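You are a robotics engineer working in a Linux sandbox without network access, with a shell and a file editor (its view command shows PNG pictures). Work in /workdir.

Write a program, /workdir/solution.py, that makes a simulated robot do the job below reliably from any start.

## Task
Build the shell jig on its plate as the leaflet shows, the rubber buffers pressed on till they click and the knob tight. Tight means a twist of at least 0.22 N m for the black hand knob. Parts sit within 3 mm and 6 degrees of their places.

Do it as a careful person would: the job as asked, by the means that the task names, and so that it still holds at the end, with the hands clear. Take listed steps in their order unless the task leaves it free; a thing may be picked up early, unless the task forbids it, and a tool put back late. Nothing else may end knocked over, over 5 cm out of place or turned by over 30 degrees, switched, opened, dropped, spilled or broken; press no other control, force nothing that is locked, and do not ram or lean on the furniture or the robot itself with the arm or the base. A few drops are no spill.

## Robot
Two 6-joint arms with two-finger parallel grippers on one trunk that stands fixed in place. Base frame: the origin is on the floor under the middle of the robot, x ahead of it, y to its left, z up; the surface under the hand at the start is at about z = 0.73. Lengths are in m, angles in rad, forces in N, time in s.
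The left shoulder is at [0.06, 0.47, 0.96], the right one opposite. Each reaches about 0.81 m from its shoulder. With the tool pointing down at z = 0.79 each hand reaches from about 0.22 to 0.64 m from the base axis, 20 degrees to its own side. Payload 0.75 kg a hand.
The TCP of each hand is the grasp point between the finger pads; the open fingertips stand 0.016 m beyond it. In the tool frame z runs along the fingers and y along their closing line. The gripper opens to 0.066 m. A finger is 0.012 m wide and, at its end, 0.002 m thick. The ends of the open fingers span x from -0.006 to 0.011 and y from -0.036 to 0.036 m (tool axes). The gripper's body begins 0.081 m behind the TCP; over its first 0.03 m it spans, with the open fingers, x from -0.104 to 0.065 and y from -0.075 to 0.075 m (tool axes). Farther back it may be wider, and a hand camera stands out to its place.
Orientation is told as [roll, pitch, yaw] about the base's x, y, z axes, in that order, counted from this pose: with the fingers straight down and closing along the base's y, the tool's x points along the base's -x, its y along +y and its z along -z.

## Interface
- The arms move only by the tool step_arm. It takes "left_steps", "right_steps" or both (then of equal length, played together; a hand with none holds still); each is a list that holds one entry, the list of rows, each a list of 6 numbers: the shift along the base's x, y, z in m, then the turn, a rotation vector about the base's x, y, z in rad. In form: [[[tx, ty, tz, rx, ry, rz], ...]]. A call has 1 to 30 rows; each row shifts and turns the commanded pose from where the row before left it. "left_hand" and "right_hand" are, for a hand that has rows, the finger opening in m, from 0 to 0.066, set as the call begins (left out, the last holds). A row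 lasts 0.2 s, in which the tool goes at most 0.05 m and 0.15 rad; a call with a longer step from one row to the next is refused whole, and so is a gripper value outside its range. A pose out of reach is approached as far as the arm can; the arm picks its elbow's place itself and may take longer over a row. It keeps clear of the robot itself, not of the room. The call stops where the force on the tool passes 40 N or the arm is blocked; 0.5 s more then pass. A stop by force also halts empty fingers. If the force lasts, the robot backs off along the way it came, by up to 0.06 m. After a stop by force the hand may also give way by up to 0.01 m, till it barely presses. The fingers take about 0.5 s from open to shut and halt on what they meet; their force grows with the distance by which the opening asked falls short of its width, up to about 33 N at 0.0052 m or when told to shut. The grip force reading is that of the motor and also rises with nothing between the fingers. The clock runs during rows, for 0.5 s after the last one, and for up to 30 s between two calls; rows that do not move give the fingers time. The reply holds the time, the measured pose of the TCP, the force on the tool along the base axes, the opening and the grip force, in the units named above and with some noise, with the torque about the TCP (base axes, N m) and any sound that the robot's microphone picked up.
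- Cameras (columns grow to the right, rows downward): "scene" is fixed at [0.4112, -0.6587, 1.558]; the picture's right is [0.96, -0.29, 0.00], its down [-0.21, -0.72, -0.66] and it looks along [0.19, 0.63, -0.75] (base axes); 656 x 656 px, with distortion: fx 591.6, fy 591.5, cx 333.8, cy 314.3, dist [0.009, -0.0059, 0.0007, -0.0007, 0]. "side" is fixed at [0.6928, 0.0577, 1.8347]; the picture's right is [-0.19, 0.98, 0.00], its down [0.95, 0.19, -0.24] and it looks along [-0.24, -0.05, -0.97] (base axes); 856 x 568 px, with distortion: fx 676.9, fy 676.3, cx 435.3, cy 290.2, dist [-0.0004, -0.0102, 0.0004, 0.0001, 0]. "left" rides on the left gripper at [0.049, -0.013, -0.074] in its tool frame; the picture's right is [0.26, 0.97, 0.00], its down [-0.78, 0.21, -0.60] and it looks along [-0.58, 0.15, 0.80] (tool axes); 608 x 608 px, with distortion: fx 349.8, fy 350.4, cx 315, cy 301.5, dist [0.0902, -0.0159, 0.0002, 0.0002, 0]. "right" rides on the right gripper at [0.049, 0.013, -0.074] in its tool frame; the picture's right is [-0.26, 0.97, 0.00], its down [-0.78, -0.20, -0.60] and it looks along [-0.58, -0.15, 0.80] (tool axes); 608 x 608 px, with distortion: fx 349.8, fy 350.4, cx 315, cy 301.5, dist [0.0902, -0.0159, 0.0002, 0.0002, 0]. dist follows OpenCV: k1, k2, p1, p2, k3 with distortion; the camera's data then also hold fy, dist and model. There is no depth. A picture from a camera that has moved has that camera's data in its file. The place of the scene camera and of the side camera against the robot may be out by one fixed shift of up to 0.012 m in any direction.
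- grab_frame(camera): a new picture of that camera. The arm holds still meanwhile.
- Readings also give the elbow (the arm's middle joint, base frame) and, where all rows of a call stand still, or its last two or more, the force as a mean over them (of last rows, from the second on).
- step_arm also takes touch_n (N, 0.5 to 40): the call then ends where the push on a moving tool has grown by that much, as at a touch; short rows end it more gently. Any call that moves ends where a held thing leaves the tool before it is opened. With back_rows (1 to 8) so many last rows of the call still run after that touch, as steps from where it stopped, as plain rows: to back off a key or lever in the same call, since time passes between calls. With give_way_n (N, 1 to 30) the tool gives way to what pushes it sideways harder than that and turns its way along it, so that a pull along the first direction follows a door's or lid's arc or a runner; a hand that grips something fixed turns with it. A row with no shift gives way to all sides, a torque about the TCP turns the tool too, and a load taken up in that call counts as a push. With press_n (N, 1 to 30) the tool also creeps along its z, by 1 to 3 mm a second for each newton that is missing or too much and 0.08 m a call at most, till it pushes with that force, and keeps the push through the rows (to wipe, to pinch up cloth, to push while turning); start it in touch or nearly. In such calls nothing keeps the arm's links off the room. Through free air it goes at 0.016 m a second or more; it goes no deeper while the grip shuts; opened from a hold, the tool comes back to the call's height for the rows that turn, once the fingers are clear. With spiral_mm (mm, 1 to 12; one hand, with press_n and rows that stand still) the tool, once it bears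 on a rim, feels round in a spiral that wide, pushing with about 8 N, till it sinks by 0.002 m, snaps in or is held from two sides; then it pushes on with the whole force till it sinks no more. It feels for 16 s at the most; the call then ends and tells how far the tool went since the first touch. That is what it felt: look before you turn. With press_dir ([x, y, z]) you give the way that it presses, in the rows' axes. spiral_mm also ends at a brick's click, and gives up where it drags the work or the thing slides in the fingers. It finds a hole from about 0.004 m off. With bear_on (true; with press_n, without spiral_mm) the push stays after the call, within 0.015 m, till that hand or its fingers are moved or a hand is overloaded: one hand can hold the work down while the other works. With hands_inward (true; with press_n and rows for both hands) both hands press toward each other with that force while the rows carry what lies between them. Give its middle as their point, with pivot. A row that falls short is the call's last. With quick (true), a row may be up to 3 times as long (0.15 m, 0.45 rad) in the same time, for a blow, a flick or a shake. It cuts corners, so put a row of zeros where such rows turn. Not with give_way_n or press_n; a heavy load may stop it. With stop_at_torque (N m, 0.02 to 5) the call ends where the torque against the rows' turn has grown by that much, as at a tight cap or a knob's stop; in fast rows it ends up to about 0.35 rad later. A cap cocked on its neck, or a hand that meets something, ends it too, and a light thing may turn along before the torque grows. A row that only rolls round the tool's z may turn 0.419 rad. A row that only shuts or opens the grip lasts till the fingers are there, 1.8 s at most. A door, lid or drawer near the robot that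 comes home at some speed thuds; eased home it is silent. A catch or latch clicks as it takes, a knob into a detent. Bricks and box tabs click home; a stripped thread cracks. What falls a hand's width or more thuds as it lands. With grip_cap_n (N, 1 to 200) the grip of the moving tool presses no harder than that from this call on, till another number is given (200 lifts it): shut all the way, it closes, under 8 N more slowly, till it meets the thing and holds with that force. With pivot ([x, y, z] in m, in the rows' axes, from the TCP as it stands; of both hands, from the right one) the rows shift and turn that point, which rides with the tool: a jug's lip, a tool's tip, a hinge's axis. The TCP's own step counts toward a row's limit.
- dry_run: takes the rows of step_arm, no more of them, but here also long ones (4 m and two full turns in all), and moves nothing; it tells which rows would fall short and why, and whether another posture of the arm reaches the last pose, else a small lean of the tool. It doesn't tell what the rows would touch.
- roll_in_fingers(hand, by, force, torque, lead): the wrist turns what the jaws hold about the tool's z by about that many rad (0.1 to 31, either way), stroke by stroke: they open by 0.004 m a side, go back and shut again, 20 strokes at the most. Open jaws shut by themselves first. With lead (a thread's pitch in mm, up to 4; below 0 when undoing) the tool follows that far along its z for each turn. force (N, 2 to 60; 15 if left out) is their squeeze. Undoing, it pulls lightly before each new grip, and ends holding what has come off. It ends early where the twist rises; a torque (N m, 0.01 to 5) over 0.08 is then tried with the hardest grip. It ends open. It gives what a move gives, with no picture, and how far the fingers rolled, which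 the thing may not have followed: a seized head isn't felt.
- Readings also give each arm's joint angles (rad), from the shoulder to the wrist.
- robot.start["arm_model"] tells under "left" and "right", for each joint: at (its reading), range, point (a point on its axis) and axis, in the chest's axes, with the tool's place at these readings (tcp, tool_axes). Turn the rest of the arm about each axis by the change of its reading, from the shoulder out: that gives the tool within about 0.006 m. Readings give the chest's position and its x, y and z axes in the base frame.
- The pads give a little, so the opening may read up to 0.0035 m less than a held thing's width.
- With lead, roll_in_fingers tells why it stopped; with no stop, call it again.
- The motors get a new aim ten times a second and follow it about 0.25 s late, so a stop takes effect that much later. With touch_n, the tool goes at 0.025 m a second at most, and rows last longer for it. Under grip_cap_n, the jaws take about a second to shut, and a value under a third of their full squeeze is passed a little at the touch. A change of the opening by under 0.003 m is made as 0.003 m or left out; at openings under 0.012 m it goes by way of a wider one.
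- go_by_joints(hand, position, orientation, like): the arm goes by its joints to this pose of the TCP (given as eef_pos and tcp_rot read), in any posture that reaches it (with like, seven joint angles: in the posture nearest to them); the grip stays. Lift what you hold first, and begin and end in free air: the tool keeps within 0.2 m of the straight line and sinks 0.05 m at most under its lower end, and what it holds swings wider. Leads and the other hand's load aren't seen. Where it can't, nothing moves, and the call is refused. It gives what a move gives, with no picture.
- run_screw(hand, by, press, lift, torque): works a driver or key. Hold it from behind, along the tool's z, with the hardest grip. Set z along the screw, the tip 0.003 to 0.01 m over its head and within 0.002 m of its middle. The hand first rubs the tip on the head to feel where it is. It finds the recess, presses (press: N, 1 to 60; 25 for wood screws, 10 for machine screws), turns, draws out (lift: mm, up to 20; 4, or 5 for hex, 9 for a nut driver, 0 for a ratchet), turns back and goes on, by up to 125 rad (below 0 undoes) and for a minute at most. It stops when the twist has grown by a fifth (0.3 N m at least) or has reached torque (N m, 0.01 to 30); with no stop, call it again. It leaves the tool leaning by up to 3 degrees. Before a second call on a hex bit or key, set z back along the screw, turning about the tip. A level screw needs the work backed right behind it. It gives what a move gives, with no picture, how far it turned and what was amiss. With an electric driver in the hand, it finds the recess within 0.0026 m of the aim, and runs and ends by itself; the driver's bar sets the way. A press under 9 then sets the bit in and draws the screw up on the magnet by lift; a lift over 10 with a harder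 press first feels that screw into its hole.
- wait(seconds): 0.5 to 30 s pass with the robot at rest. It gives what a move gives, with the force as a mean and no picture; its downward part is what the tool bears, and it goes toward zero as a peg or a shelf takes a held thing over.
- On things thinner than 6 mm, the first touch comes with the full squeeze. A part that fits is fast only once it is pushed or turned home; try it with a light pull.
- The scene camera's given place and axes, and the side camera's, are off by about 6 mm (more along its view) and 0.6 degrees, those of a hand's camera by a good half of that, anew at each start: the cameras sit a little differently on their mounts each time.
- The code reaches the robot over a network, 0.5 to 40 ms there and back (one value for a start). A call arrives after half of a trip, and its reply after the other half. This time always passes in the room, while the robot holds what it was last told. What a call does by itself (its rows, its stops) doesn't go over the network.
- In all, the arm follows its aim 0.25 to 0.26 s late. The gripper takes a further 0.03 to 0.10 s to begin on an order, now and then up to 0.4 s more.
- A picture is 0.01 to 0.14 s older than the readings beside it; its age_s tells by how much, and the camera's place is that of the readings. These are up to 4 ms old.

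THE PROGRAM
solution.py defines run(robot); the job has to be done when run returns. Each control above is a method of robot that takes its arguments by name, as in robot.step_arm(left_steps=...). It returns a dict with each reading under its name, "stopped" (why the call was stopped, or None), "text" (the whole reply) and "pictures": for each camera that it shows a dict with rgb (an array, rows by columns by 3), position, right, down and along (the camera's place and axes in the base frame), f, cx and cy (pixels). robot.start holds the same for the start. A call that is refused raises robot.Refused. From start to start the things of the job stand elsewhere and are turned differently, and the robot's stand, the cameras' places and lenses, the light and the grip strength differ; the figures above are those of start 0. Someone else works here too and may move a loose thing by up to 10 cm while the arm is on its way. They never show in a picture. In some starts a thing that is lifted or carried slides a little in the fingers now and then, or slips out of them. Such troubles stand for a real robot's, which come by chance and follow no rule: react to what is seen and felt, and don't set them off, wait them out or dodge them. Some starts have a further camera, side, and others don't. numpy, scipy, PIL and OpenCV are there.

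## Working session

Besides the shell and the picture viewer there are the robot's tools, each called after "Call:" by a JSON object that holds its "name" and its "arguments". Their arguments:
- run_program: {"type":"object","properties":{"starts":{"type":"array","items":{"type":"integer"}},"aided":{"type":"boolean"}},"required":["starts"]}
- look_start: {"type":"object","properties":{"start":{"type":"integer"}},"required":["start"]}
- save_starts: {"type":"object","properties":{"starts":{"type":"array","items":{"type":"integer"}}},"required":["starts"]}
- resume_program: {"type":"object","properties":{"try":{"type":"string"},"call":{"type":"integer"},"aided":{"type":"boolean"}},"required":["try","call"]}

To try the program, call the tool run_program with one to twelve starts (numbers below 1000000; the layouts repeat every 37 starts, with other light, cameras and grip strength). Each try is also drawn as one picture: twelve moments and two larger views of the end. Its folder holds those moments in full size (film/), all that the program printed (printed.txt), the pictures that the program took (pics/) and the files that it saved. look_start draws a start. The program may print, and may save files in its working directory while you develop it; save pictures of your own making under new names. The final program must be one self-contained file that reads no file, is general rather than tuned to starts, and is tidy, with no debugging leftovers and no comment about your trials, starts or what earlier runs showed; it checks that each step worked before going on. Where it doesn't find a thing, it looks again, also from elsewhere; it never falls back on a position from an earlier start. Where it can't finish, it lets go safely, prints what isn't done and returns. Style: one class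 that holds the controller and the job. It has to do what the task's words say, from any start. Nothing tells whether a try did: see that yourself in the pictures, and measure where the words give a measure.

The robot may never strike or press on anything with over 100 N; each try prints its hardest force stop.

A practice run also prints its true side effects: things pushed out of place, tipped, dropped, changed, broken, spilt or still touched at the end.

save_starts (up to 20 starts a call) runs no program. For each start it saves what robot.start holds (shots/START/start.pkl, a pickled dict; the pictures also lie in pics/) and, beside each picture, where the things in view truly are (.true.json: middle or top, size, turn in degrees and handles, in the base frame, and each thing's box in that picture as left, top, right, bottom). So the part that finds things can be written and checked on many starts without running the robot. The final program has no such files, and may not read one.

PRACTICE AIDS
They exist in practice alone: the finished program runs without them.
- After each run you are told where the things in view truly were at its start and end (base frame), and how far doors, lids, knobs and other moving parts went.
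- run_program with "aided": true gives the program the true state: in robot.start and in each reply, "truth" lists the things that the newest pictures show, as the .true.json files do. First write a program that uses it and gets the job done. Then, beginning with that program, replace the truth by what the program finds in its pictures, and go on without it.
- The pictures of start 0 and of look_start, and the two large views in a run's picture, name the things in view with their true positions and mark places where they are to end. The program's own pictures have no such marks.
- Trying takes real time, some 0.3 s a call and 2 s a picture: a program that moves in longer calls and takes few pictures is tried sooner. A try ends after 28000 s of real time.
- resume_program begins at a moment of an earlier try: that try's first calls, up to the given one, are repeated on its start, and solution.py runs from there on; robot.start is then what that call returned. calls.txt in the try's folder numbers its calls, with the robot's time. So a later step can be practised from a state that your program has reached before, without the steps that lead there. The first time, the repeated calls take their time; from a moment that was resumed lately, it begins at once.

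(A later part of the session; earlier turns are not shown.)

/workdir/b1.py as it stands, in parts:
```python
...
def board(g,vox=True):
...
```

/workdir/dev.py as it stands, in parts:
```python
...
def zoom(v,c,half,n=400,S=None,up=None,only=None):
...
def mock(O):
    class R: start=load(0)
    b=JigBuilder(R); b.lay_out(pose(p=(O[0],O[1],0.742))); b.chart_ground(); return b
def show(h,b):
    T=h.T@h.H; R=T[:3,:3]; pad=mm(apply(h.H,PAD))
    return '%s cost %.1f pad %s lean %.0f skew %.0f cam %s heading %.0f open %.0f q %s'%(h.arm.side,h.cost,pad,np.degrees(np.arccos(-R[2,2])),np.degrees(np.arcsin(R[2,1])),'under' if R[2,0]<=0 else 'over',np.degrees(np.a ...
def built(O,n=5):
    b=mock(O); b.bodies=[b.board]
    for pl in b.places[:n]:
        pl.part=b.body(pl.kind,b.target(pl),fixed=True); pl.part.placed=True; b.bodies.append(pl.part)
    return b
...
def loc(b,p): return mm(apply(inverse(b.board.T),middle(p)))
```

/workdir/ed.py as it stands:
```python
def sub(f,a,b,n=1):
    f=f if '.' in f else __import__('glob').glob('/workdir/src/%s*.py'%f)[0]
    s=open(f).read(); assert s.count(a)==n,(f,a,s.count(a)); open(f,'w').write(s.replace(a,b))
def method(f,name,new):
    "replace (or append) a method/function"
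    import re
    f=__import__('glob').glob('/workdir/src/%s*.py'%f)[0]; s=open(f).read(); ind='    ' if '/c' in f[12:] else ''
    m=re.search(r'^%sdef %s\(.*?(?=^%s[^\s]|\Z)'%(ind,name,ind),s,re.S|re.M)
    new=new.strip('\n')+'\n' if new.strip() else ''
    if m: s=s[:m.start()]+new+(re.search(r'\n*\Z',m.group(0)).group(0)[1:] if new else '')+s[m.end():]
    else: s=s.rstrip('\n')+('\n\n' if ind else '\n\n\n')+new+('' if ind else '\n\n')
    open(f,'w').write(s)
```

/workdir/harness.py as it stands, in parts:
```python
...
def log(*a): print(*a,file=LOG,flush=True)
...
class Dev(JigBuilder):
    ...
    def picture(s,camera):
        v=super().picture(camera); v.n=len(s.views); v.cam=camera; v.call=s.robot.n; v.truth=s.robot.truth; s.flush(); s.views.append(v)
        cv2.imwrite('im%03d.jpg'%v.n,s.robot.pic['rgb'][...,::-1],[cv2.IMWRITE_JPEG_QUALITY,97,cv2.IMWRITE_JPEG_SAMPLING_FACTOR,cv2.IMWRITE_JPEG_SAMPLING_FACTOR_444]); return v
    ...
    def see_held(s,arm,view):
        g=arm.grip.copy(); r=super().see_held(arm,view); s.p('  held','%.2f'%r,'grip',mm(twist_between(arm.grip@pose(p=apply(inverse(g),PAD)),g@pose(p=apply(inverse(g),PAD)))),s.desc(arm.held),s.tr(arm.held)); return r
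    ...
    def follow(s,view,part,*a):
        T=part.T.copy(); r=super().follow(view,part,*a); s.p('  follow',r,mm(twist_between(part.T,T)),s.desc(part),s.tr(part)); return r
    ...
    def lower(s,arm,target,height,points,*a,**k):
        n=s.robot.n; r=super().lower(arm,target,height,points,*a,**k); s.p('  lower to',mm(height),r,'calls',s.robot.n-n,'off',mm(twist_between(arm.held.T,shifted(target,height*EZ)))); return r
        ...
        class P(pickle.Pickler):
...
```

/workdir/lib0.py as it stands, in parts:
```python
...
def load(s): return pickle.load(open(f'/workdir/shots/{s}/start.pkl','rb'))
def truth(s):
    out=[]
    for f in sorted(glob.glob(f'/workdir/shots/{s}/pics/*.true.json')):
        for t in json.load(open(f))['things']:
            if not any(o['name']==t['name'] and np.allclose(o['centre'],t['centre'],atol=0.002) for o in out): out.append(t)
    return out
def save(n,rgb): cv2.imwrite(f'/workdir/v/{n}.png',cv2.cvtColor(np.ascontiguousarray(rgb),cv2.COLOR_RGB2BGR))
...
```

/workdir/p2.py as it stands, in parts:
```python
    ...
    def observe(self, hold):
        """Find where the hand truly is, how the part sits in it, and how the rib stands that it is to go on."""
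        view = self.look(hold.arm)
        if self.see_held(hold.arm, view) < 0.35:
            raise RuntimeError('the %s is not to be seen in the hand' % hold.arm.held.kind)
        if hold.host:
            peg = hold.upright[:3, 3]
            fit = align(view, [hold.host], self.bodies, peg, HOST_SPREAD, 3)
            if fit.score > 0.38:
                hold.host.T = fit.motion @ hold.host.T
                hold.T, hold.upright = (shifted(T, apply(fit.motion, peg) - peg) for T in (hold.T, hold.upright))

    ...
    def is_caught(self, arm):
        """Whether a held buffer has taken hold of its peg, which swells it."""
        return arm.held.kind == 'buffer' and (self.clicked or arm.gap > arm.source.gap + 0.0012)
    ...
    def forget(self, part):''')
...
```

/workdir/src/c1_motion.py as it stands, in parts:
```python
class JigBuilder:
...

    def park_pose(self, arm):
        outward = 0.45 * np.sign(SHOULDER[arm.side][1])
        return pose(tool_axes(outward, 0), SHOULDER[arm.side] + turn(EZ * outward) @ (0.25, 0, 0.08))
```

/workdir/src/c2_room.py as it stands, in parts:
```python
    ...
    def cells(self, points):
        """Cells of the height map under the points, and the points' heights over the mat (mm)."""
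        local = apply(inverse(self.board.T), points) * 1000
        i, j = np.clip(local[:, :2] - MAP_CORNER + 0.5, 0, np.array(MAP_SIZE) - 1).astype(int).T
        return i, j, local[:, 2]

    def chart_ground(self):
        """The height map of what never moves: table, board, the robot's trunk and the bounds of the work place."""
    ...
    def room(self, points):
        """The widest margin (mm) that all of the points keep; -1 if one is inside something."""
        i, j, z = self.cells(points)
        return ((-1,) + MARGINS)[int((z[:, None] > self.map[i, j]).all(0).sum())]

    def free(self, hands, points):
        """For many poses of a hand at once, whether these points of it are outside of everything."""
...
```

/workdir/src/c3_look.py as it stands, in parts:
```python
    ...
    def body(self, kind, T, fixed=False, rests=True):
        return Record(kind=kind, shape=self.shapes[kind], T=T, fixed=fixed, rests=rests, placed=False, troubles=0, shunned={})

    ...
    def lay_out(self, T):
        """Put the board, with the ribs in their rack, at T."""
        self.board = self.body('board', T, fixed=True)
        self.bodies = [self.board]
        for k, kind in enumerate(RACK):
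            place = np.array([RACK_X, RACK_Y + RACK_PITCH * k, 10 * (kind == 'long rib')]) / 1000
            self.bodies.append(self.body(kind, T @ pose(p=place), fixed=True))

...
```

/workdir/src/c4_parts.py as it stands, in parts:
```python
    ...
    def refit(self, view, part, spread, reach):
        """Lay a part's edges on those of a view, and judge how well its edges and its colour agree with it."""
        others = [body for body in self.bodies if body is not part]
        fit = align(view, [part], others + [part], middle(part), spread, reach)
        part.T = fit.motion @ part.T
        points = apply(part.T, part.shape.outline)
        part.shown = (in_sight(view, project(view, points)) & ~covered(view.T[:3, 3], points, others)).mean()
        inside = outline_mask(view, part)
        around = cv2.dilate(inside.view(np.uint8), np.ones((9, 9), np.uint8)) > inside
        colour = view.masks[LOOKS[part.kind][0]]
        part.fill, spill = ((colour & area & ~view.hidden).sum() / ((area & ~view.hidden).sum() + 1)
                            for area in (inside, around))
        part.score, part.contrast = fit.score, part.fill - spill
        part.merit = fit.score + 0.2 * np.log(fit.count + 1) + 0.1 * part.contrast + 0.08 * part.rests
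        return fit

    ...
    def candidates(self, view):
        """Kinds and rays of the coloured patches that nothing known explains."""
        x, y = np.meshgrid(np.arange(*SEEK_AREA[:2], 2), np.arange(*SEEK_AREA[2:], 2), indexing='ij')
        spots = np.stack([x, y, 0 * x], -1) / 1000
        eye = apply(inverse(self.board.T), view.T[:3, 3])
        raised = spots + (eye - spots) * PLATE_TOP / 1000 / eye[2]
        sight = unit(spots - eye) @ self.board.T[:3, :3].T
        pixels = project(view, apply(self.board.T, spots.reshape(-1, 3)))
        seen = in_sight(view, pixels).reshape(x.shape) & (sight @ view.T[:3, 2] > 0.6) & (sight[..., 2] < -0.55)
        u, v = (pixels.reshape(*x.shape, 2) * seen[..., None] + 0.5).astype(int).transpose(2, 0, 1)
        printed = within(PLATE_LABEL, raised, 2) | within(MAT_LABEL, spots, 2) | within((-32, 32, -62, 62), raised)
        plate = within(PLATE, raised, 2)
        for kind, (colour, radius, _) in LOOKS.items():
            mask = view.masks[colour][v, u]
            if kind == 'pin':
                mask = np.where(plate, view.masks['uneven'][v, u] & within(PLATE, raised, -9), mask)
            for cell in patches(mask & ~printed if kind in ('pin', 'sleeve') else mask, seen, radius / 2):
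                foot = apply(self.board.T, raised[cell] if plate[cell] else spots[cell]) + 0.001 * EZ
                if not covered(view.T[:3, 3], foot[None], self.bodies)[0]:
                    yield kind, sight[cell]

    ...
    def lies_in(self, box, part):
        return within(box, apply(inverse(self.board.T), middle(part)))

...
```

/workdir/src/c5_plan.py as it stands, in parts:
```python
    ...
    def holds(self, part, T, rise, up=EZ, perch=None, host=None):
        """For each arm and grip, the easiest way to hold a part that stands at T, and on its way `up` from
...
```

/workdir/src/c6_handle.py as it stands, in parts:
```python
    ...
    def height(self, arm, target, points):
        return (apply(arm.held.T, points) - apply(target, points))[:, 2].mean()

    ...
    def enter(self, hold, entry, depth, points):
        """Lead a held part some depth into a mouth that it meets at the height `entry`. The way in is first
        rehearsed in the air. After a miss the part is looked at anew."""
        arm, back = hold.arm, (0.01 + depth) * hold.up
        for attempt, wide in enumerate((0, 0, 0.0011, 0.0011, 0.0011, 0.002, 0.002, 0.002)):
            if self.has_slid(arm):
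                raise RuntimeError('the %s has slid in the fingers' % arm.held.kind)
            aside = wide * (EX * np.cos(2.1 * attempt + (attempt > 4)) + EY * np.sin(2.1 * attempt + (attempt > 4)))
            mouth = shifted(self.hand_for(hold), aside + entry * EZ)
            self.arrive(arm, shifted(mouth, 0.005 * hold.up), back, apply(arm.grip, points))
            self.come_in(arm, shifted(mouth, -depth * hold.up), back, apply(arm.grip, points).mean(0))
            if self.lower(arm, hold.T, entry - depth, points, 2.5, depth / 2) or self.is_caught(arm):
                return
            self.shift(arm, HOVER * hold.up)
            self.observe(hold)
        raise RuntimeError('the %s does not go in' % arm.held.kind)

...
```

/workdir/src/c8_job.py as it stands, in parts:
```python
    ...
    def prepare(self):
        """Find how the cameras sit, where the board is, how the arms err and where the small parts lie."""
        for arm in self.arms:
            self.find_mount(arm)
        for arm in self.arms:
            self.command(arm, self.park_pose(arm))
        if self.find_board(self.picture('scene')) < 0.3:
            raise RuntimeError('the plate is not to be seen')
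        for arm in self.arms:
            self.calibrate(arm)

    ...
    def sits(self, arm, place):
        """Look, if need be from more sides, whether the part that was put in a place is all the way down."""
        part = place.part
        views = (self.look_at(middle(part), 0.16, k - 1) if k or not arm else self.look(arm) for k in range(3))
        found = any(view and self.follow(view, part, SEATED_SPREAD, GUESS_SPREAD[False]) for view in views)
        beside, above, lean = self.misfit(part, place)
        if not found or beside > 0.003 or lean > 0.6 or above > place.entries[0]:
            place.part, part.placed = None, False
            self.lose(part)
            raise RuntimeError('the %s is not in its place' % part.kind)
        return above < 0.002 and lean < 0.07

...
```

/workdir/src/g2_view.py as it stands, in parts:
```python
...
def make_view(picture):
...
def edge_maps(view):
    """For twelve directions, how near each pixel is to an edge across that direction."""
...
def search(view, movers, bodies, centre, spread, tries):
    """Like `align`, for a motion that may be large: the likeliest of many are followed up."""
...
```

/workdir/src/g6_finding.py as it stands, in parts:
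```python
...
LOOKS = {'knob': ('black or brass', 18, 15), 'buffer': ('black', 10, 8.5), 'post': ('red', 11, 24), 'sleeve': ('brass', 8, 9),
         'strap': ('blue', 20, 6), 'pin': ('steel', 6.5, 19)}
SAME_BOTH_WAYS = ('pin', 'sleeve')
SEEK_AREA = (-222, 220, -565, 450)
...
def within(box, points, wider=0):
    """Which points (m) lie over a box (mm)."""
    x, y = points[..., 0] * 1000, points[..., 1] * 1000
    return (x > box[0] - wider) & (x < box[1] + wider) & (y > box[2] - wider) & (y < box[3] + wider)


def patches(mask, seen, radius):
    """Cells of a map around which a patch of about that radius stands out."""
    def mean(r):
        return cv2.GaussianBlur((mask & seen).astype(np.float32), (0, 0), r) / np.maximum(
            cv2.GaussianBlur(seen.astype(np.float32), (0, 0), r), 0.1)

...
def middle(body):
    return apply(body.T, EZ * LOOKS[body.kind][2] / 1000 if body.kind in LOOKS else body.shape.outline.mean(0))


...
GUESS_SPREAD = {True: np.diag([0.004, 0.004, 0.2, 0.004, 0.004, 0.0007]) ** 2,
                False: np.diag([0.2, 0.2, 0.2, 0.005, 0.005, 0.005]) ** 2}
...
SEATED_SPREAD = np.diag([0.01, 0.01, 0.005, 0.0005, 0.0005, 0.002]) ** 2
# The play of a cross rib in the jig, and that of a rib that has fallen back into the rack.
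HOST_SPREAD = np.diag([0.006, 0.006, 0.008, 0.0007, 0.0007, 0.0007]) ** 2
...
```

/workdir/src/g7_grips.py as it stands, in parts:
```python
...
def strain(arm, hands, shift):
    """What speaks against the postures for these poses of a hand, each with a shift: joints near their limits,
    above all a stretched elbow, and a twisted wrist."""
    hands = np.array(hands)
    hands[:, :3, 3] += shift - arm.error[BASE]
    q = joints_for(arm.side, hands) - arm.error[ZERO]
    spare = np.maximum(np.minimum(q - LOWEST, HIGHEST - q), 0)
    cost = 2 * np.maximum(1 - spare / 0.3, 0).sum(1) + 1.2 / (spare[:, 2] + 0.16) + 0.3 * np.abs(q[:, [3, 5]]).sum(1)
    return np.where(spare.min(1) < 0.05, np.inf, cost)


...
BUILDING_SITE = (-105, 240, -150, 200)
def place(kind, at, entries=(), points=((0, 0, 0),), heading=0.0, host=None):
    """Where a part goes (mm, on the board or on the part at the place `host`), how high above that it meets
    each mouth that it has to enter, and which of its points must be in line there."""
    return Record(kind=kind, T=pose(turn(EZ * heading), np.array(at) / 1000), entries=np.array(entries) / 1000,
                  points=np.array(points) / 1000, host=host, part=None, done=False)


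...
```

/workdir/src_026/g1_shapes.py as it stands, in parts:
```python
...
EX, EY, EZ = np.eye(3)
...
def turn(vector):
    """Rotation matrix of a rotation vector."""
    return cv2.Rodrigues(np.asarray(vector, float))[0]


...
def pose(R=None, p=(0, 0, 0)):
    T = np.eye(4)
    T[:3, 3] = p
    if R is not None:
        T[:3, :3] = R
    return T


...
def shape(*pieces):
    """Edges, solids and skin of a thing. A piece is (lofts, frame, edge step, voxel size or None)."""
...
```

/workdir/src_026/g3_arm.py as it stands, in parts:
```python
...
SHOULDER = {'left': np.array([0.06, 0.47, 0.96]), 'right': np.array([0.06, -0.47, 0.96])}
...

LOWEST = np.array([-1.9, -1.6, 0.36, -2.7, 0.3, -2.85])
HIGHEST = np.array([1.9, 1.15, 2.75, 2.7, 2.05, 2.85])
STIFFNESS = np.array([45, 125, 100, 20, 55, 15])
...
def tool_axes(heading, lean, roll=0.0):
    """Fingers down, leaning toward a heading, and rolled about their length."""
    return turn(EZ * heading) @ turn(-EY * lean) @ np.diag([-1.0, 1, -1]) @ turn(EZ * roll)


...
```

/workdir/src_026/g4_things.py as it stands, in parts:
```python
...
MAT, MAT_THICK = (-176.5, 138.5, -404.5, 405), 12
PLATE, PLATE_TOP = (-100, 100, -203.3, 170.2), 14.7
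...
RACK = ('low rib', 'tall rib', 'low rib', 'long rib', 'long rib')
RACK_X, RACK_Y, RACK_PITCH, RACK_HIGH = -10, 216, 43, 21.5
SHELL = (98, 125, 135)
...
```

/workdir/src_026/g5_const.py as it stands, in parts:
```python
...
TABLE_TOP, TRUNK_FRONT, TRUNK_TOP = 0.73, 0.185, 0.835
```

```bash
cd /workdir && sed -n 290,366p runs/028_start164/log.txt | grep -v 'look\|push' | cut -c1-170; sed -n 372,400p runs/028_start164/log.txt | grep -v 'look' | cut -c1-170; python - <<'EOF'
from dev import *
s=load(0); 
for j in s['arm_model']['right']['joints'] if 'joints' in s['arm_model']['right'] else s['arm_model']['right']: print(j if isinstance(j,str) else j['range'])
EOF
```

```text
[340 1547s]   follow True [-3.1 0.5 0.0 0.2 -0.1 -0.0] buffer [55.3 61.8 97.2] tilt 2 TRUE [56.0 62.0 97.0] tilt 0
[342 1551s]   arrive 1 to [-0.0 -0.7 -1.5 0.8 0.6 0.2]
   SOUND 345 heard: snap
[348 1570s] CHECKPOINT p7
[348 1570s] === PLACE 8 buffer
[353 1590s] examine True buffer [-139.8 -172.6 8.4] tilt 0 rests True TRUE [-140.0 -172.0 8.0] tilt 0
[353 1594s] PLAN 3s buffer [-139.8 -172.6 8.4] tilt 0 
     take right cost 2.3 pad [0.0 0.0 8.5] rel 15 lean 15 skew 0 cam under open 32 q [ 0.87  0.59  1.8  -0.31  0.61  1.22] 
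     put  right cost 1.6 pad [0.0 0.0 8.5] rel 15 lean 15 skew -0 cam under open 32 q [ 0.84  0.79  1.06 -0.04  1.02  0.34] at [-54.9 -62.1 86.8] tilt 0
[356 1604s]   follow True [-0.3 -0.3 0.3 2.2 0.3 -0.1] buffer [-137.6 -172.3 8.3] tilt 0 TRUE [-140.0 -172.0 8.0] tilt 0
[357 1606s]   arrive 1 to [-1.7 0.4 -0.5 -0.7 0.0 0.1]
[358 1607s]   arrive 1 to [-0.8 1.9 2.0 0.3 -0.2 -0.1]
[360 1611s] picked buffer gap 0.0166
[362 1619s]   held 0.60 grip [-2.0 -7.6 0.5 -0.1 -0.1 -0.0] buffer [-59.4 -62.6 125.1] tilt 1 TRUE [-60.0 -62.0 125.0] tilt 0
[362 1619s]   peg moved [-0.7 -0.0 -0.2]
[365 1628s]   arrive 3 to [-2.9 3.2 -4.5 -0.5 0.6 0.5]
[369 1641s]   lower to 5.0 False calls 3 off [3.1 -13.3 5.6 1.0 0.5 3.3]
[371 1646s]   held 0.60 grip [-0.0 0.0 -0.0 0.0 -0.0 0.0] buffer [-60.6 -61.8 123.9] tilt 1 TRUE [-61.0 -62.0 124.0] tilt 1
[371 1646s]   peg moved [0.5 -0.2 0.1]
[373 1654s]   arrive 2 to [0.3 1.8 3.1 0.1 0.6 0.5]
[377 1670s]   lower to 5.0 False calls 3 off [3.6 -15.2 -1.3 0.7 1.1 3.1]
[379 1675s]   held 0.61 grip [0.4 -0.5 -0.1 -0.0 -0.0 -0.0] buffer [-57.5 -60.3 124.9] tilt 1 TRUE [-58.0 -60.0 125.0] tilt 1
[379 1675s]   peg moved [0.1 -0.1 0.0]
[383 1687s]   arrive 4 to [2.4 -1.3 -3.4 0.5 0.2 1.7]
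[387 1699s]   lower to 5.0 False calls 3 off [2.5 -4.5 -6.2 0.2 0.6 3.3]
[389 1704s]   held 0.61 grip [1.7 0.8 -0.5 0.1 -0.0 -0.1] buffer [-59.1 -62.3 124.7] tilt 0 TRUE [-59.0 -62.0 125.0] tilt 0
[389 1704s]   peg moved [-0.3 -0.7 -0.4]
[392 1715s]   arrive 3 to [-2.5 0.0 -2.7 0.1 -0.6 0.5]
[396 1733s]   lower to 5.0 False calls 3 off [-3.1 -7.4 -1.6 0.5 1.7 3.7]
[398 1738s]   held 0.62 grip [-2.1 -1.4 0.6 -0.1 0.1 0.1] buffer [-58.6 -61.4 123.4] tilt 0 TRUE [-59.0 -61.0 124.0] tilt 0
[398 1738s]   peg moved [0.1 0.4 0.0]
[400 1744s]   arrive 2 to [-0.8 -1.0 -0.8 0.1 -0.7 -1.5]
[404 1758s]   lower to 5.0 False calls 3 off [1.9 -5.8 -0.2 0.4 2.5 4.2]
[406 1762s]   held 0.62 grip [-0.2 -0.0 0.0 -0.0 -0.0 0.0] buffer [-59.3 -60.3 123.6] tilt 0 TRUE [-59.0 -60.0 124.0] tilt 0
[406 1762s]   peg moved [0.1 0.5 0.1]
[408 1770s]   arrive 2 to [-0.6 2.4 1.1 -0.6 -0.4 1.7]
[412 1784s]   lower to 5.0 False calls 3 off [7.6 -3.5 -23.0 0.5 1.3 3.2]
[414 1789s]   held 0.62 grip [1.5 0.1 -0.4 0.0 -0.0 -0.1] buffer [-58.3 -61.5 123.0] tilt 0 TRUE [-58.0 -61.0 123.0] tilt 0
[414 1789s]   peg moved [-0.1 -0.1 -0.1]
[417 1799s]   arrive 3 to [-1.4 2.0 -3.0 0.4 0.1 1.0]
[421 1814s]   lower to 5.0 False calls 3 off [10.8 -10.9 -3.6 -0.7 5.5 5.1]
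[423 1818s]   held 0.62 grip [-1.1 -0.4 0.3 -0.0 0.1 0.0] buffer [-61.4 -57.7 124.7] tilt 1 TRUE [-61.0 -57.0 125.0] tilt 1
[423 1818s]   peg moved [-0.0 0.4 0.2]
[424 1823s]   arrive 1 to [-1.5 -1.5 0.7 0.5 0.1 -0.0]
[428 1838s]   lower to 5.0 False calls 3 off [6.8 -11.4 -3.6 0.4 0.8 3.1]
[430 1844s]   held 0.64 grip [0.1 -0.1 -0.0 -0.0 0.0 0.0] buffer [-59.8 -61.2 124.0] tilt 1 TRUE [-60.0 -61.0 124.0] tilt 1
[430 1844s]   peg moved [0.2 -0.2 0.0]
[441 1873s]   follow True [-0.2 -0.4 -1.0 0.3 -0.9 -0.2] buffer [-137.1 -171.9 8.1] tilt 0 TRUE [-139.0 -171.0 8.0] tilt 0
[442 1874s] recovered
[442 1874s] === PLACE 8 buffer
[445 1883s] examine False buffer [-55.8 324.7 10.2] tilt 86 rests False TRUE [56.0 63.0 96.0] tilt 0
[445 1883s] seek ['buffer']
[445 1883s] sought; missing []
      buffer [29.9 -264.5 8.5] tilt 0 0.69
      buffer [47.8 -296.3 8.4] tilt 0 0.65
      buffer [-137.1 -171.9 8.1] tilt 0 0.73
      buffer [-58.2 279.4 9.3] tilt 87 0.48
[447 1887s] examine False buffer [-58.2 279.4 9.3] tilt 87 rests False TRUE [56.0 63.0 96.0] tilt 0
[447 1887s] seek ['buffer']
[447 1887s] sought; missing []
      buffer [29.9 -264.5 8.5] tilt 0 0.69
      buffer [47.8 -296.3 8.4] tilt 0 0.65
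      buffer [-137.1 -171.9 8.1] tilt 0 0.73
[450 1896s] examine True buffer [30.1 -264.6 8.4] tilt 0 rests True TRUE [30.0 -264.0 8.0] tilt 0
[450 1900s] PLAN 3s buffer [30.1 -264.6 8.4] tilt 0 
     take right cost 1.7 pad [0.0 0.0 8.5] rel 15 lean 15 skew -0 cam under open 32 q [0.43 0.76 1.46 0.05 0.64 0.01] 
     put  right cost 1.6 pad [0.0 0.0 8.5] rel 15 lean 15 skew -0 cam under open 32 q [ 0.84  0.8   1.05 -0.06  1.03  0.44] at [-55.1 -62.1 86.6] tilt 0
[453 1910s]   follow True [0.0 -0.3 -1.5 0.1 0.1 -0.0] buffer [30.2 -264.5 8.4] tilt 0 TRUE [30.0 -264.0 8.0] tilt 0
[454 1913s]   arrive 1 to [-1.8 5.9 -4.5 -0.3 -0.6 -1.4]
[455 1915s]   arrive 1 to [2.7 -5.2 7.7 -0.5 0.3 0.7]
[457 1922s] picked buffer gap 0.0166
at
range
point
axis
slides
tcp
tool_axes
```

```bash
cd /workdir && cat > bufstat.py <<'EOF'
import sys,glob,re
for d in sorted(sum([glob.glob('runs/%s_*'%r) for r in sys.argv[1:]],[])):
    on=False; out=[]; gap=''
    for l in open(d+'/log.txt'):
        if '=== PLACE' in l:
            on='buffer' in l
            if on: out.append('\n  '+l.split('PLACE')[1].split()[0]+':')
        if not on: continue
        if l.startswith('     put ') and ' perch' in l: out.append('PERCH')
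        m=re.search(r'push (\S+) moved \[(.*?)\].*gap (\S+)',l)
        if m: out.append('p%s:%s/%.1f'%(m[1],m[2].split()[-1],float(m[3])*1000))
        m=re.search(r'lower to (\S+) (\w+) calls (\d+) off \[(.*?)\]',l)
        if m: o=m[4].split(); out.append('%s(%s,%s h%.1f)'%(m[2][0],o[3],o[4],float(o[5])+float(m[1])))
        if 'snap' in l: out.append('SNAP')
        if 'TROUBLE' in l: out.append('!!')
        if 'picked' in l: out.append('|')
    print(d,' '.join(out))
EOF
python bufstat.py 028 | cut -c1-330
```

```text
runs/028_start149 
runs/028_start150 
runs/028_start157 
runs/028_start164 
  5: | T(0.4,-0.4 h-0.1) PERCH | p1.25:-0.7/16.6 T(2.5,0.7 h1.9) p3:-1.1/0.0 p7:-0.7/0.0 SNAP p10:-0.4/0.0 
  6: | T(-0.4,-0.7 h-1.4) | T(-0.1,0.6 h-0.1) PERCH | T(0.4,-0.1 h-2.4) p3:-1.2/0.0 SNAP p7:-0.6/0.0 
  7: PERCH | T(0.1,-0.0 h1.6) p3:-1.3/0.0 SNAP p7:-0.7/0.0 
  8: | p1.25:-0.2/16.6 p2.5:-0.1/16.6 F(1.0,0.5 h8.3) p1.25:-0.0/16.4 p2.5:-0.1/16.4 F(0.7,1.1 h8.1) p1.25:-0.3/16.6 p2.5:-0.2/16.6 F(0.2,0.6 h8.3) p1.25:-3.5/16.6 p2.5:-1.6/16.6 F(0.5,1.7 h8.7) p1.25:0.0/16.4 p2.5:-0.2/16.4 F(0.4,2.5 h9.2) p1.25:0.0/16.6 p2.5:-0.1/16.6 F(0.5,1.3 h8.2) p1.25:0.0/16.6 p2.5:-0.1/16.6 F(-0.7,5.5 h1
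  8: | T(-0.0,-0.8 h3.8) p2.5:-0.2/18.7 SNAP p5:-1.2/18.7 F(-0.0,-0.4 h0.8) 
  9: | T(0.3,0.1 h6.6) p2.5:-0.5/18.5 SNAP p5:-1.3/18.5 F(1.4,0.7 h0.3) 
  10: | T(1.2,-0.5 h5.0) p2.5:-0.3/18.4 p5:-0.2/18.4 F(1.7,-0.4 h1.3) SNAP p8:-0.8/18.4
runs/028_start168 
  5: PERCH | T(-0.2,-0.0 h1.3) p3:-0.8/0.0 SNAP p7:-0.8/0.0 
  6: | p1.0:-0.1/17.4 p2:0.0/17.4 F(1.0,2.0 h0.3) | T(-0.7,0.4 h4.6) p2.5:-0.1/18.8 SNAP p5:-0.8/18.8 F(0.4,-0.1 h1.0) 
  7: | p1.0:-0.1/17.4 T(-0.1,0.0 h0.0) | T(-1.5,-0.0 h2.9) p2.5:-0.1/18.5 SNAP p5:-1.0/18.5 F(-0.1,-0.3 h1.4) 
  8: | T(0.8,-0.2 h4.3) p2.5:-0.2/18.5 SNAP p5:-0.9/18.5 F(0.1,0.5 h1.9) 
  9: | T(0.3,0.5 h6.4) p2.5:-0.1/19.0 SNAP p5:-0.9/19.0 F(0.1,0.7 h1.0) 
  10: | !! 
  10: | T(0.7,-0.5 h3.9) p2.5:-0.2/19.0 SNAP p5:-1.1/19.0 F(0.6,-0.5 h1.2)
runs/028_start170 
  5: | T(-1.2,1.8 h2.2) p2.5:0.0/18.7 SNAP p5:-0.8/18.6 F(0.4,0.7 h1.1) 
  6: | T(-0.0,-0.1 h5.6) p2.5:-0.2/19.1 SNAP p5:-1.3/19.1 F(0.2,0.6 h0.8) 
  7: | !! p1.0:-0.0/16.9 p2:-0.0/16.9 F(-0.2,-0.3 h0.8) 
  7: | p1.0:-0.1/16.8 p2:-0.0/16.8 F(-0.1,-1.3 h0.5) | p1.25:-0.9/16.9 p2.5:-6.3/18.7 T(-1.7,1.4 h3.1) p2.5:-0.1/18.8 SNAP p5:-1.0/18.8 F(-0.2,0.7 h1.4) 
  8: | T(0.2,-0.1 h5.6) p2.5:-0.1/18.6 SNAP p5:-1.3/18.6 F(-0.0,-0.1 h1.3) 
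  9: | T(-0.2,0.1 h3.3) p2.5:-0.2/19.0 SNAP p5:-0.8/19.0 F(0.2,0.3 h0.8) 
  10: | T(-0.3,-0.9 h-0.1) | T(0.5,1.1 h5.2) p2.5:-0.2/18.9 SNAP p5:-1.0/18.9 F(0.2,-1.1 h1.9)
runs/028_start175 
  5: | p1.0:-1.2/16.9 T(1.1,3.4 h-0.4) PERCH | !! 
  5: PERCH | p1.25:-1.3/16.8 p2.5:-4.1/18.1 T(1.0,0.6 h-0.3) p3:-0.4/0.0 SNAP p7:-1.1/0.0 
  6: | p1.25:0.1/16.9 p2.5:-0.1/16.9 F(2.1,1.1 h11.5) p1.25:-0.2/16.9 p2.5:-0.4/16.8 F(1.0,-1.0 h9.8) T(-0.6,-0.7 h5.1) p2.5:0.0/18.7 SNAP p5:-1.1/18.7 F(0.7,-0.5 h2.0) 
  7: | p1.0:0.2/17.0 p2:-0.2/17.0 F(-0.2,0.6 h4.6) | p1.0:-1.3/17.0 p2:0.0/17.0 F(3.3,0.0 h0.5) | T(-0.8,-0.5 h5.5) p2.5:-0.3/18.6 SNAP p5:-1.2/18.6 F(0.1,-0.5 h0.3) 
  8: | T(-0.2,1.1 h6.6) p2.5:-0.3/19.1 SNAP p5:-1.1/19.1 F(0.8,0.4 h0.4) 
  9: | p1.0:-0.6/16.8 T(1.7,-1.1 h-0.3) | p1.25:-0.2/17.0 p2.5:-6.4/18.6 T(-1.1,-0.2 h2.9) p2.5:-0.2/19.0 SNAP p5:-0.9/19.0 F(-0.7,-1.0 h1.5) 
  10: | T(0.3,0.2 h5.2) p2.5:0.0/19.1 SNAP p5:-1.3/19.1 F(0.4,0.0 h1.5)
runs/028_start182 
  5: | p1.0:-0.2/16.6 p2:-0.1/16.6 F(0.2,1.1 h0.7) | p1.25:0.1/16.3 p2.5:-0.1/16.3 F(3.2,0.3 h10.7) p1.25:-0.2/16.1 p2.5:-6.4/17.9 T(-0.6,0.9 h2.8) p2.5:-0.3/18.5 SNAP p5:-0.7/18.5 F(0.4,0.6 h1.7) 
  6: | p1.0:-0.1/16.6 p2:0.0/16.6 F(-0.1,-0.3 h0.5) | T(-0.7,0.4 h4.7) p2.5:-0.1/18.7 SNAP p5:-1.3/18.7 F(-0.9,0.7 h0.9) 
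  7: | p1.0:0.0/16.3 p2:-0.1/16.3 F(0.7,-0.1 h0.0) | T(-0.4,0.0 h6.2) p2.5:-0.2/18.7 SNAP p5:-0.9/18.7 F(-0.0,0.3 h1.5) 
  8: | p1.25:-0.2/18.7 p2.5:-2.2/18.7 F(-0.2,0.6 h8.1) p2.5:-0.9/18.7 p5:-0.4/18.7 F(-0.4,0.4 h2.4) SNAP p8:-0.9/18.7 
  9: | p1.25:-1.6/16.4 p2.5:-5.6/18.6 T(-1.3,-1.6 h2.7) p2.5:-0.3/18.7 p5:-0.6/18.7 F(-0.5,-2.1 h2.0) SNAP p8:-0.6/18.7 
  10: | T(0.2,-0.0 h6.6) p2.5:-0.1/18.9 SNAP p5:-1.0/18.9 F(0.5,0.1 h2.1)
```

```bash
cd /workdir && python - <<'EOF'
from dev import *
s=load(0); print(s['arm_model']['right']['range'])
EOF
```

```text
[[-3.05433, 3.05433], [-1.81514, 1.22173], [0.0, 0.0], [0.03491, 3.10669], [-3.05433, 3.05433], [-1.8326, 2.19911], [-3.05433, 3.05433]]
```

```bash
cd /workdir && sed -n 1,40p lib0.py; python - <<'EOF'
from dev import *
t=truth(9)
for x in t: 
    if x['name'] in('stop post','rubber buffer'): print({k:v for k,v in x.items() if k!='box'})
EOF
```

```text
import pickle, json, glob, numpy as np, cv2
def load(s): return pickle.load(open(f'/workdir/shots/{s}/start.pkl','rb'))
def truth(s):
    out=[]
    for f in sorted(glob.glob(f'/workdir/shots/{s}/pics/*.true.json')):
        for t in json.load(open(f))['things']:
            if not any(o['name']==t['name'] and np.allclose(o['centre'],t['centre'],atol=0.002) for o in out): out.append(t)
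    return out
def save(n,rgb): cv2.imwrite(f'/workdir/v/{n}.png',cv2.cvtColor(np.ascontiguousarray(rgb),cv2.COLOR_RGB2BGR))
def tile(ims,nc,sz=None):
    if sz: ims=[cv2.resize(i,sz,interpolation=cv2.INTER_AREA) for i in ims]
    while len(ims)%nc: ims.append(np.zeros_like(ims[0]))
    return np.vstack([np.hstack(ims[i:i+nc]) for i in range(0,len(ims),nc)])
def K(p): return np.array([[p['f'],0,p['cx']],[0,p.get('fy',p['f']),p['cy']],[0,0,1]])
def Rc(p):
    R=np.array([p['right'],p['down'],p['along']]).T
    u,_,vt=np.linalg.svd(R); return u@vt
def ray(p,uv):
    x=cv2.undistortPoints(np.array(uv,float).reshape(-1,1,2),K(p),np.array(p['dist'],float)).reshape(-1,2)
    return (Rc(p)@np.c_[x,np.ones(len(x))].T).T
def onz(p,uv,z):
    d=ray(p,uv); o=np.array(p['position']); return o+d*((z-o[2])/d[:,2])[:,None]
def proj(p,X):
    X=(np.array(X,float).reshape(-1,3)-p['position'])@Rc(p)
    return cv2.projectPoints(X,np.zeros(3),np.zeros(3),K(p),np.array(p['dist'],float))[0].reshape(-1,2)
def tri(ps,uvs):
    A=np.zeros((3,3));b=np.zeros(3)
    for p,uv in zip(ps,uvs):
        d=ray(p,uv)[0]; d/=np.linalg.norm(d); M=np.eye(3)-np.outer(d,d); A+=M; b+=M@p['position']
    return np.linalg.solve(A,b)
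def pk(f): return pickle.load(open(f,'rb'))
def ortho(p,z,x0,x1,y0,y1,res):
    xs=np.arange(x1,x0,-res); ys=np.arange(y1,y0,-res)
    Y,X=np.meshgrid(ys,xs); P=np.stack([X,Y,np.full_like(X,z)],-1).reshape(-1,3)
    uv=proj(p,P).reshape(len(xs),len(ys),2).astype(np.float32)
    return cv2.remap(p['rgb'],uv[...,0],uv[...,1],cv2.INTER_CUBIC)
{'name': 'stop post', 'centre': [0.643, -0.413, 0.74], 'size': [0.02, 0.02, 0.04], 'yaw': 0.0, 'tilt': 90, 'foot_top_z': [0.726, 0.754]}
{'name': 'rubber buffer', 'centre': [0.565, -0.225, 0.75], 'size': [0.02, 0.02, 0.017], 'yaw': -90.0, 'tilt': 0, 'foot_top_z': [0.742, 0.759]}
{'name': 'rubber buffer', 'centre': [0.312, -0.265, 0.738], 'size': [0.02, 0.02, 0.017], 'yaw': -72.0, 'tilt': 180, 'foot_top_z': [0.73, 0.747]}
{'name': 'rubber buffer', 'centre': [0.482, -0.214, 0.75], 'size': [0.02, 0.02, 0.017], 'yaw': 32.0, 'tilt': 0, 'foot_top_z': [0.742, 0.759]}
{'name': 'rubber buffer', 'centre': [0.314, -0.01, 0.738], 'size': [0.02, 0.02, 0.017], 'yaw': -82.0, 'tilt': 180, 'foot_top_z': [0.73, 0.747]}
{'name': 'rubber buffer', 'centre': [0.548, -0.291, 0.75], 'size': [0.02, 0.02, 0.017], 'yaw': 59.0, 'tilt': 0, 'foot_top_z': [0.742, 0.759]}
{'name': 'rubber buffer', 'centre': [0.563, -0.339, 0.75], 'size': [0.02, 0.02, 0.017], 'yaw': -151.0, 'tilt': 0, 'foot_top_z': [0.742, 0.759]}
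```

```bash
cd /workdir && cat > p3.py <<'EOF'
from ed import *
method('c1','park_pose','''
    def park_pose(self, arm):
        return pose(tool_axes(0, 0), SHOULDER[arm.side] * (1, 0.95, 1) + (0.25, 0, 0.08))
''')
method('c3','find_board','''
    def find_board(self, views):
        """Seek the board all over the table in front of the robot, and trust the view that shows it best."""
        self.lay_out(pose(p=(0.48, 0.05, TABLE_TOP + MAT_THICK / 1000)))
        centre, best = self.board.T[:3, 3], Record(score=0.3, motion=None)
        for view in views:
            if best.score < 0.5:
                view.maps = edge_maps(view)
                best = max(best, search(view, self.bodies, self.bodies, centre, BOARD_SPREAD, 30000),
                           key=lambda fit: fit.score)
        if best.motion is None:
            raise RuntimeError('the plate is not to be seen')
        T = best.motion @ self.board.T
        self.lay_out(pose(turn(EZ * np.arctan2(T[1, 0], T[0, 0])), (*T[:2, 3], centre[2])))
        self.chart_ground()
''')
sub('g6',"# The play of a cross rib","BOARD_SPREAD = np.diag([0.008, 0.008, 0.04, 0.07, 0.07, 0.008]) ** 2\n# The play of a cross rib")
sub('c8','''        if self.find_board(self.picture('scene')) < 0.3:
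            raise RuntimeError('the plate is not to be seen')
''','''        first = self.robot.start['pictures']
        self.find_board([self.picture('scene')] + [make_view(first[camera]) for camera in CAMERAS if camera in first])
''')
sub('g6',"SAME_BOTH_WAYS = (","CAMERAS = ('scene', 'side', 'left', 'right')\nSAME_BOTH_WAYS = (")
# knob spin
sub('c8',"self.follow(view, part, SEATED_SPREAD, GUESS_SPREAD[False])","self.follow(view, part, SEATED_SPREAD, unusual)")
sub('c8','''        part = place.part
        views = (''','''        part, unusual = place.part, TURNED_SPREAD if place.kind == 'knob' else GUESS_SPREAD[False]
        views = (''')
sub('g6',"BOARD_SPREAD =","TURNED_SPREAD = np.diag([0.01, 0.01, 0.4, 0.0007, 0.0007, 0.003]) ** 2\nBOARD_SPREAD =")
sub('c6',"self.see_held(hold.arm, view) < 0.35:","self.see_held(hold.arm, view) < (0.25 if hold.arm.held.kind in LOOKS else 0.35):")
# sunk penalty
sub('c4','''        part.merit = fit.score + 0.2 * np.log(fit.count + 1) + 0.1 * part.contrast + 0.08 * part.rests
''','''        i, j, z = self.cells(points)
        sunk = (self.ground[i, j] > z + 3).mean()
        part.merit = fit.score + 0.2 * np.log(fit.count + 1) + 0.1 * part.contrast + 0.08 * part.rests - 0.5 * sunk
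''')
sub('c4',"""            for cell in patches(mask & ~printed if kind in ('pin', 'sleeve') else mask, seen, radius / 2):""","""            for cell in patches(mask & ~rack & ~(printed & (kind in ('pin', 'sleeve'))), seen, radius / 2):""")
sub('c4',"plate = within(PLATE, raised, 2)","plate, rack = within(PLATE, raised, 2), within(RACK_AREA, raised)")
sub('g4',"RACK_X, RACK_Y, RACK_PITCH, RACK_HIGH = -10, 216, 43, 21.5","RACK_X, RACK_Y, RACK_PITCH, RACK_HIGH, RACK_AREA = -10, 216, 43, 21.5, (-70, 50, 200, 405)")
# firmer push in a chamfer
sub('c6','''            if self.lower(arm, hold.T, entry - depth, points, 2.5, depth / 2) or self.is_caught(arm):
                return
''','''            for force in (2.5, 6):
                if self.lower(arm, hold.T, entry - depth, points, force, depth / 2) or self.is_caught(arm):
                    return
                if self.height(arm, hold.T, points) > entry - 0.001:
                    break
''')
sub('g3',"HIGHEST = np.array([1.9, 1.15,","HIGHEST = np.array([1.9, 1.2,")
sub('g3',"-2.7, 0.3, -2.85])","-2.7, 0.25, -2.85])")
sub('g7',"spare.min(1) < 0.05","spare.min(1) < 0.035")
EOF
python p3.py; cat > t_reach.py <<'EOF'
from dev import *
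K={'stop post':'post','heel pin':'pin','brass sleeve':'sleeve','clamp strap':'strap','rubber buffer':'buffer','black hand knob':'knob'}
for s in range(37):
    t=truth(s); r=[x for x in t if x['name']=='tall cross rib'][0]['centre']; O=(round(r[0]+0.01,2),round(r[1]-0.259,2))
    b=built(O,5); P=[]
    for x in t:
        if x['name'] in K:
            k=K[x['name']]; R=turn(EZ*np.radians(x['yaw']))@turn(EX*np.radians(x['tilt'])); p=b.body(k,pose(R)); o=p.shape.outline
            p.T=pose(R,np.array(x['centre'])-R@((o.max(0)+o.min(0))/2)+0.0005*EZ); p.tilt=x['tilt']; b.bodies.append(p); P.append(p)
    for p in P:
        far=min(np.linalg.norm((middle(p)-sh)[:2]) for sh in SHOULDER.values())
        if far<0.64: continue
        if b.lies_in(BUILDING_SITE,p): keep=b.bodies; b.bodies=[x for x in keep if not getattr(x,'placed',0)]
        else: keep=b.bodies
        out=[]
        for dz in (0,-0.04):
            for a in b.arms: a.error[1]=dz
            h=b.holds(p,p.T,0.04); out.append('%d/%.1f'%(len(h),min([x.cost for x in h.values()],default=99)))
        print(s,O,p.kind,loc(b,p),'tilt',p.tilt,'far %.3f'%far,out,'site' if keep is not b.bodies else '',flush=True); b.bodies=keep
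EOF
timeout 570 python t_reach.py
```

```text
1 (0.47, 0.03) post [125.  -50.   24.5] tilt 0 far 0.699 ['18/3.7', '14/4.0'] site
2 (0.52, 0.08) buffer [134.    1.    8.5] tilt 0 far 0.710 ['16/5.1', '7/6.2'] site
3 (0.52, 0.03) sleeve [ 123.  -202.     9.5] tilt 0 far 0.655 ['72/2.8', '68/3.1'] 
5 (0.47, 0.03) post [ 126.  -142.    24.5] tilt 0 far 0.645 ['39/1.7', '35/2.0'] site
11 (0.52, 0.03) buffer [ 130.  -144.     8.5] tilt 0 far 0.689 ['45/3.9', '35/4.1'] site
16 (0.52, 0.03) buffer [ 124.  -107.     8.5] tilt 0 far 0.704 ['20/6.2', '4/7.9'] site
18 (0.52, 0.03) buffer [ 127.  -201.     8.5] tilt 0 far 0.659 ['94/3.0', '86/3.3'] 
24 (0.42, 0.03) buffer [151.  -25.   -3.5] tilt 0 far 0.691 ['13/9.7', '5/10.0'] site
27 (0.52, 0.13) sleeve [ 130.  -207.     9.5] tilt 0 far 0.709 ['22/5.0', '12/6.0'] 
30 (0.42, 0.03) sleeve [161.  -10.   -3.5] tilt 90 far 0.688 ['0/99.0', '0/99.0'] site
32 (0.47, 0.13) post [132.  -57.   24.5] tilt 0 far 0.672 ['25/2.8', '21/3.1'] site
34 (0.42, 0.13) pin [149.  -48.    7.5] tilt 0 far 0.640 ['86/2.3', '80/2.6'] site
```

```bash
cd /workdir && cat > t_r30.py <<'EOF'
from dev import *
b=mock((0.42,0.03))
print([x for x in truth(30) if x['name']=='brass sleeve'])
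for hd in range(0,180,15):
    R=turn(EZ*np.radians(hd))@turn(EY*np.pi/2); p=b.body('sleeve',b.board.T@pose(R,np.array((161,-10,-3))/1000-R@(0,0,0.009))); b.bodies.append(p)
    h=b.holds(p,p.T,0.04); print(hd,len(h),show(min(h.values(),key=lambda x:x.cost),b) if h else ''); b.forget(p)
s=load(30); ims=[]
for c in s['pictures']:
    v=make_view(s['pictures'][c]); ims.append(zoom(v,np.array((0.581,0.02,0.738)),0.05,300,up=EX))
save('a',np.hstack(ims))
EOF
python t_r30.py
```

```text
[{'name': 'brass sleeve', 'centre': [0.581, 0.02, 0.738], 'size': [0.018, 0.018, 0.018], 'yaw': 90.0, 'tilt': 90, 'foot_top_z': [0.727, 0.75], 'box': [180, 307, 195, 326]}]
0 0 
15 0 
30 0 
45 0 
60 0 
75 0 
90 0 
105 0 
120 8 left cost 9.8 pad [ 0.  0. 12.] lean 36 skew 0 cam under heading -60 open 25 q [-0.64  1.16  0.79 -0.4   0.64  0.66]
135 16 left cost 8.2 pad [ 0.  0. 12.] lean 36 skew 0 cam under heading -45 open 30 q [-0.7   1.12  0.87 -0.1   0.52  0.16]
150 14 left cost 6.0 pad [ 0.  0. 12.] lean 36 skew 0 cam under heading -30 open 25 q [-0.75  1.14  0.85  0.25  0.56 -0.4 ]
165 18 left cost 5.5 pad [ 0.  0. 12.] lean 42 skew 0 cam under heading -15 open 30 q [-0.82  1.15  0.87  0.69  0.58 -1.04]
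```

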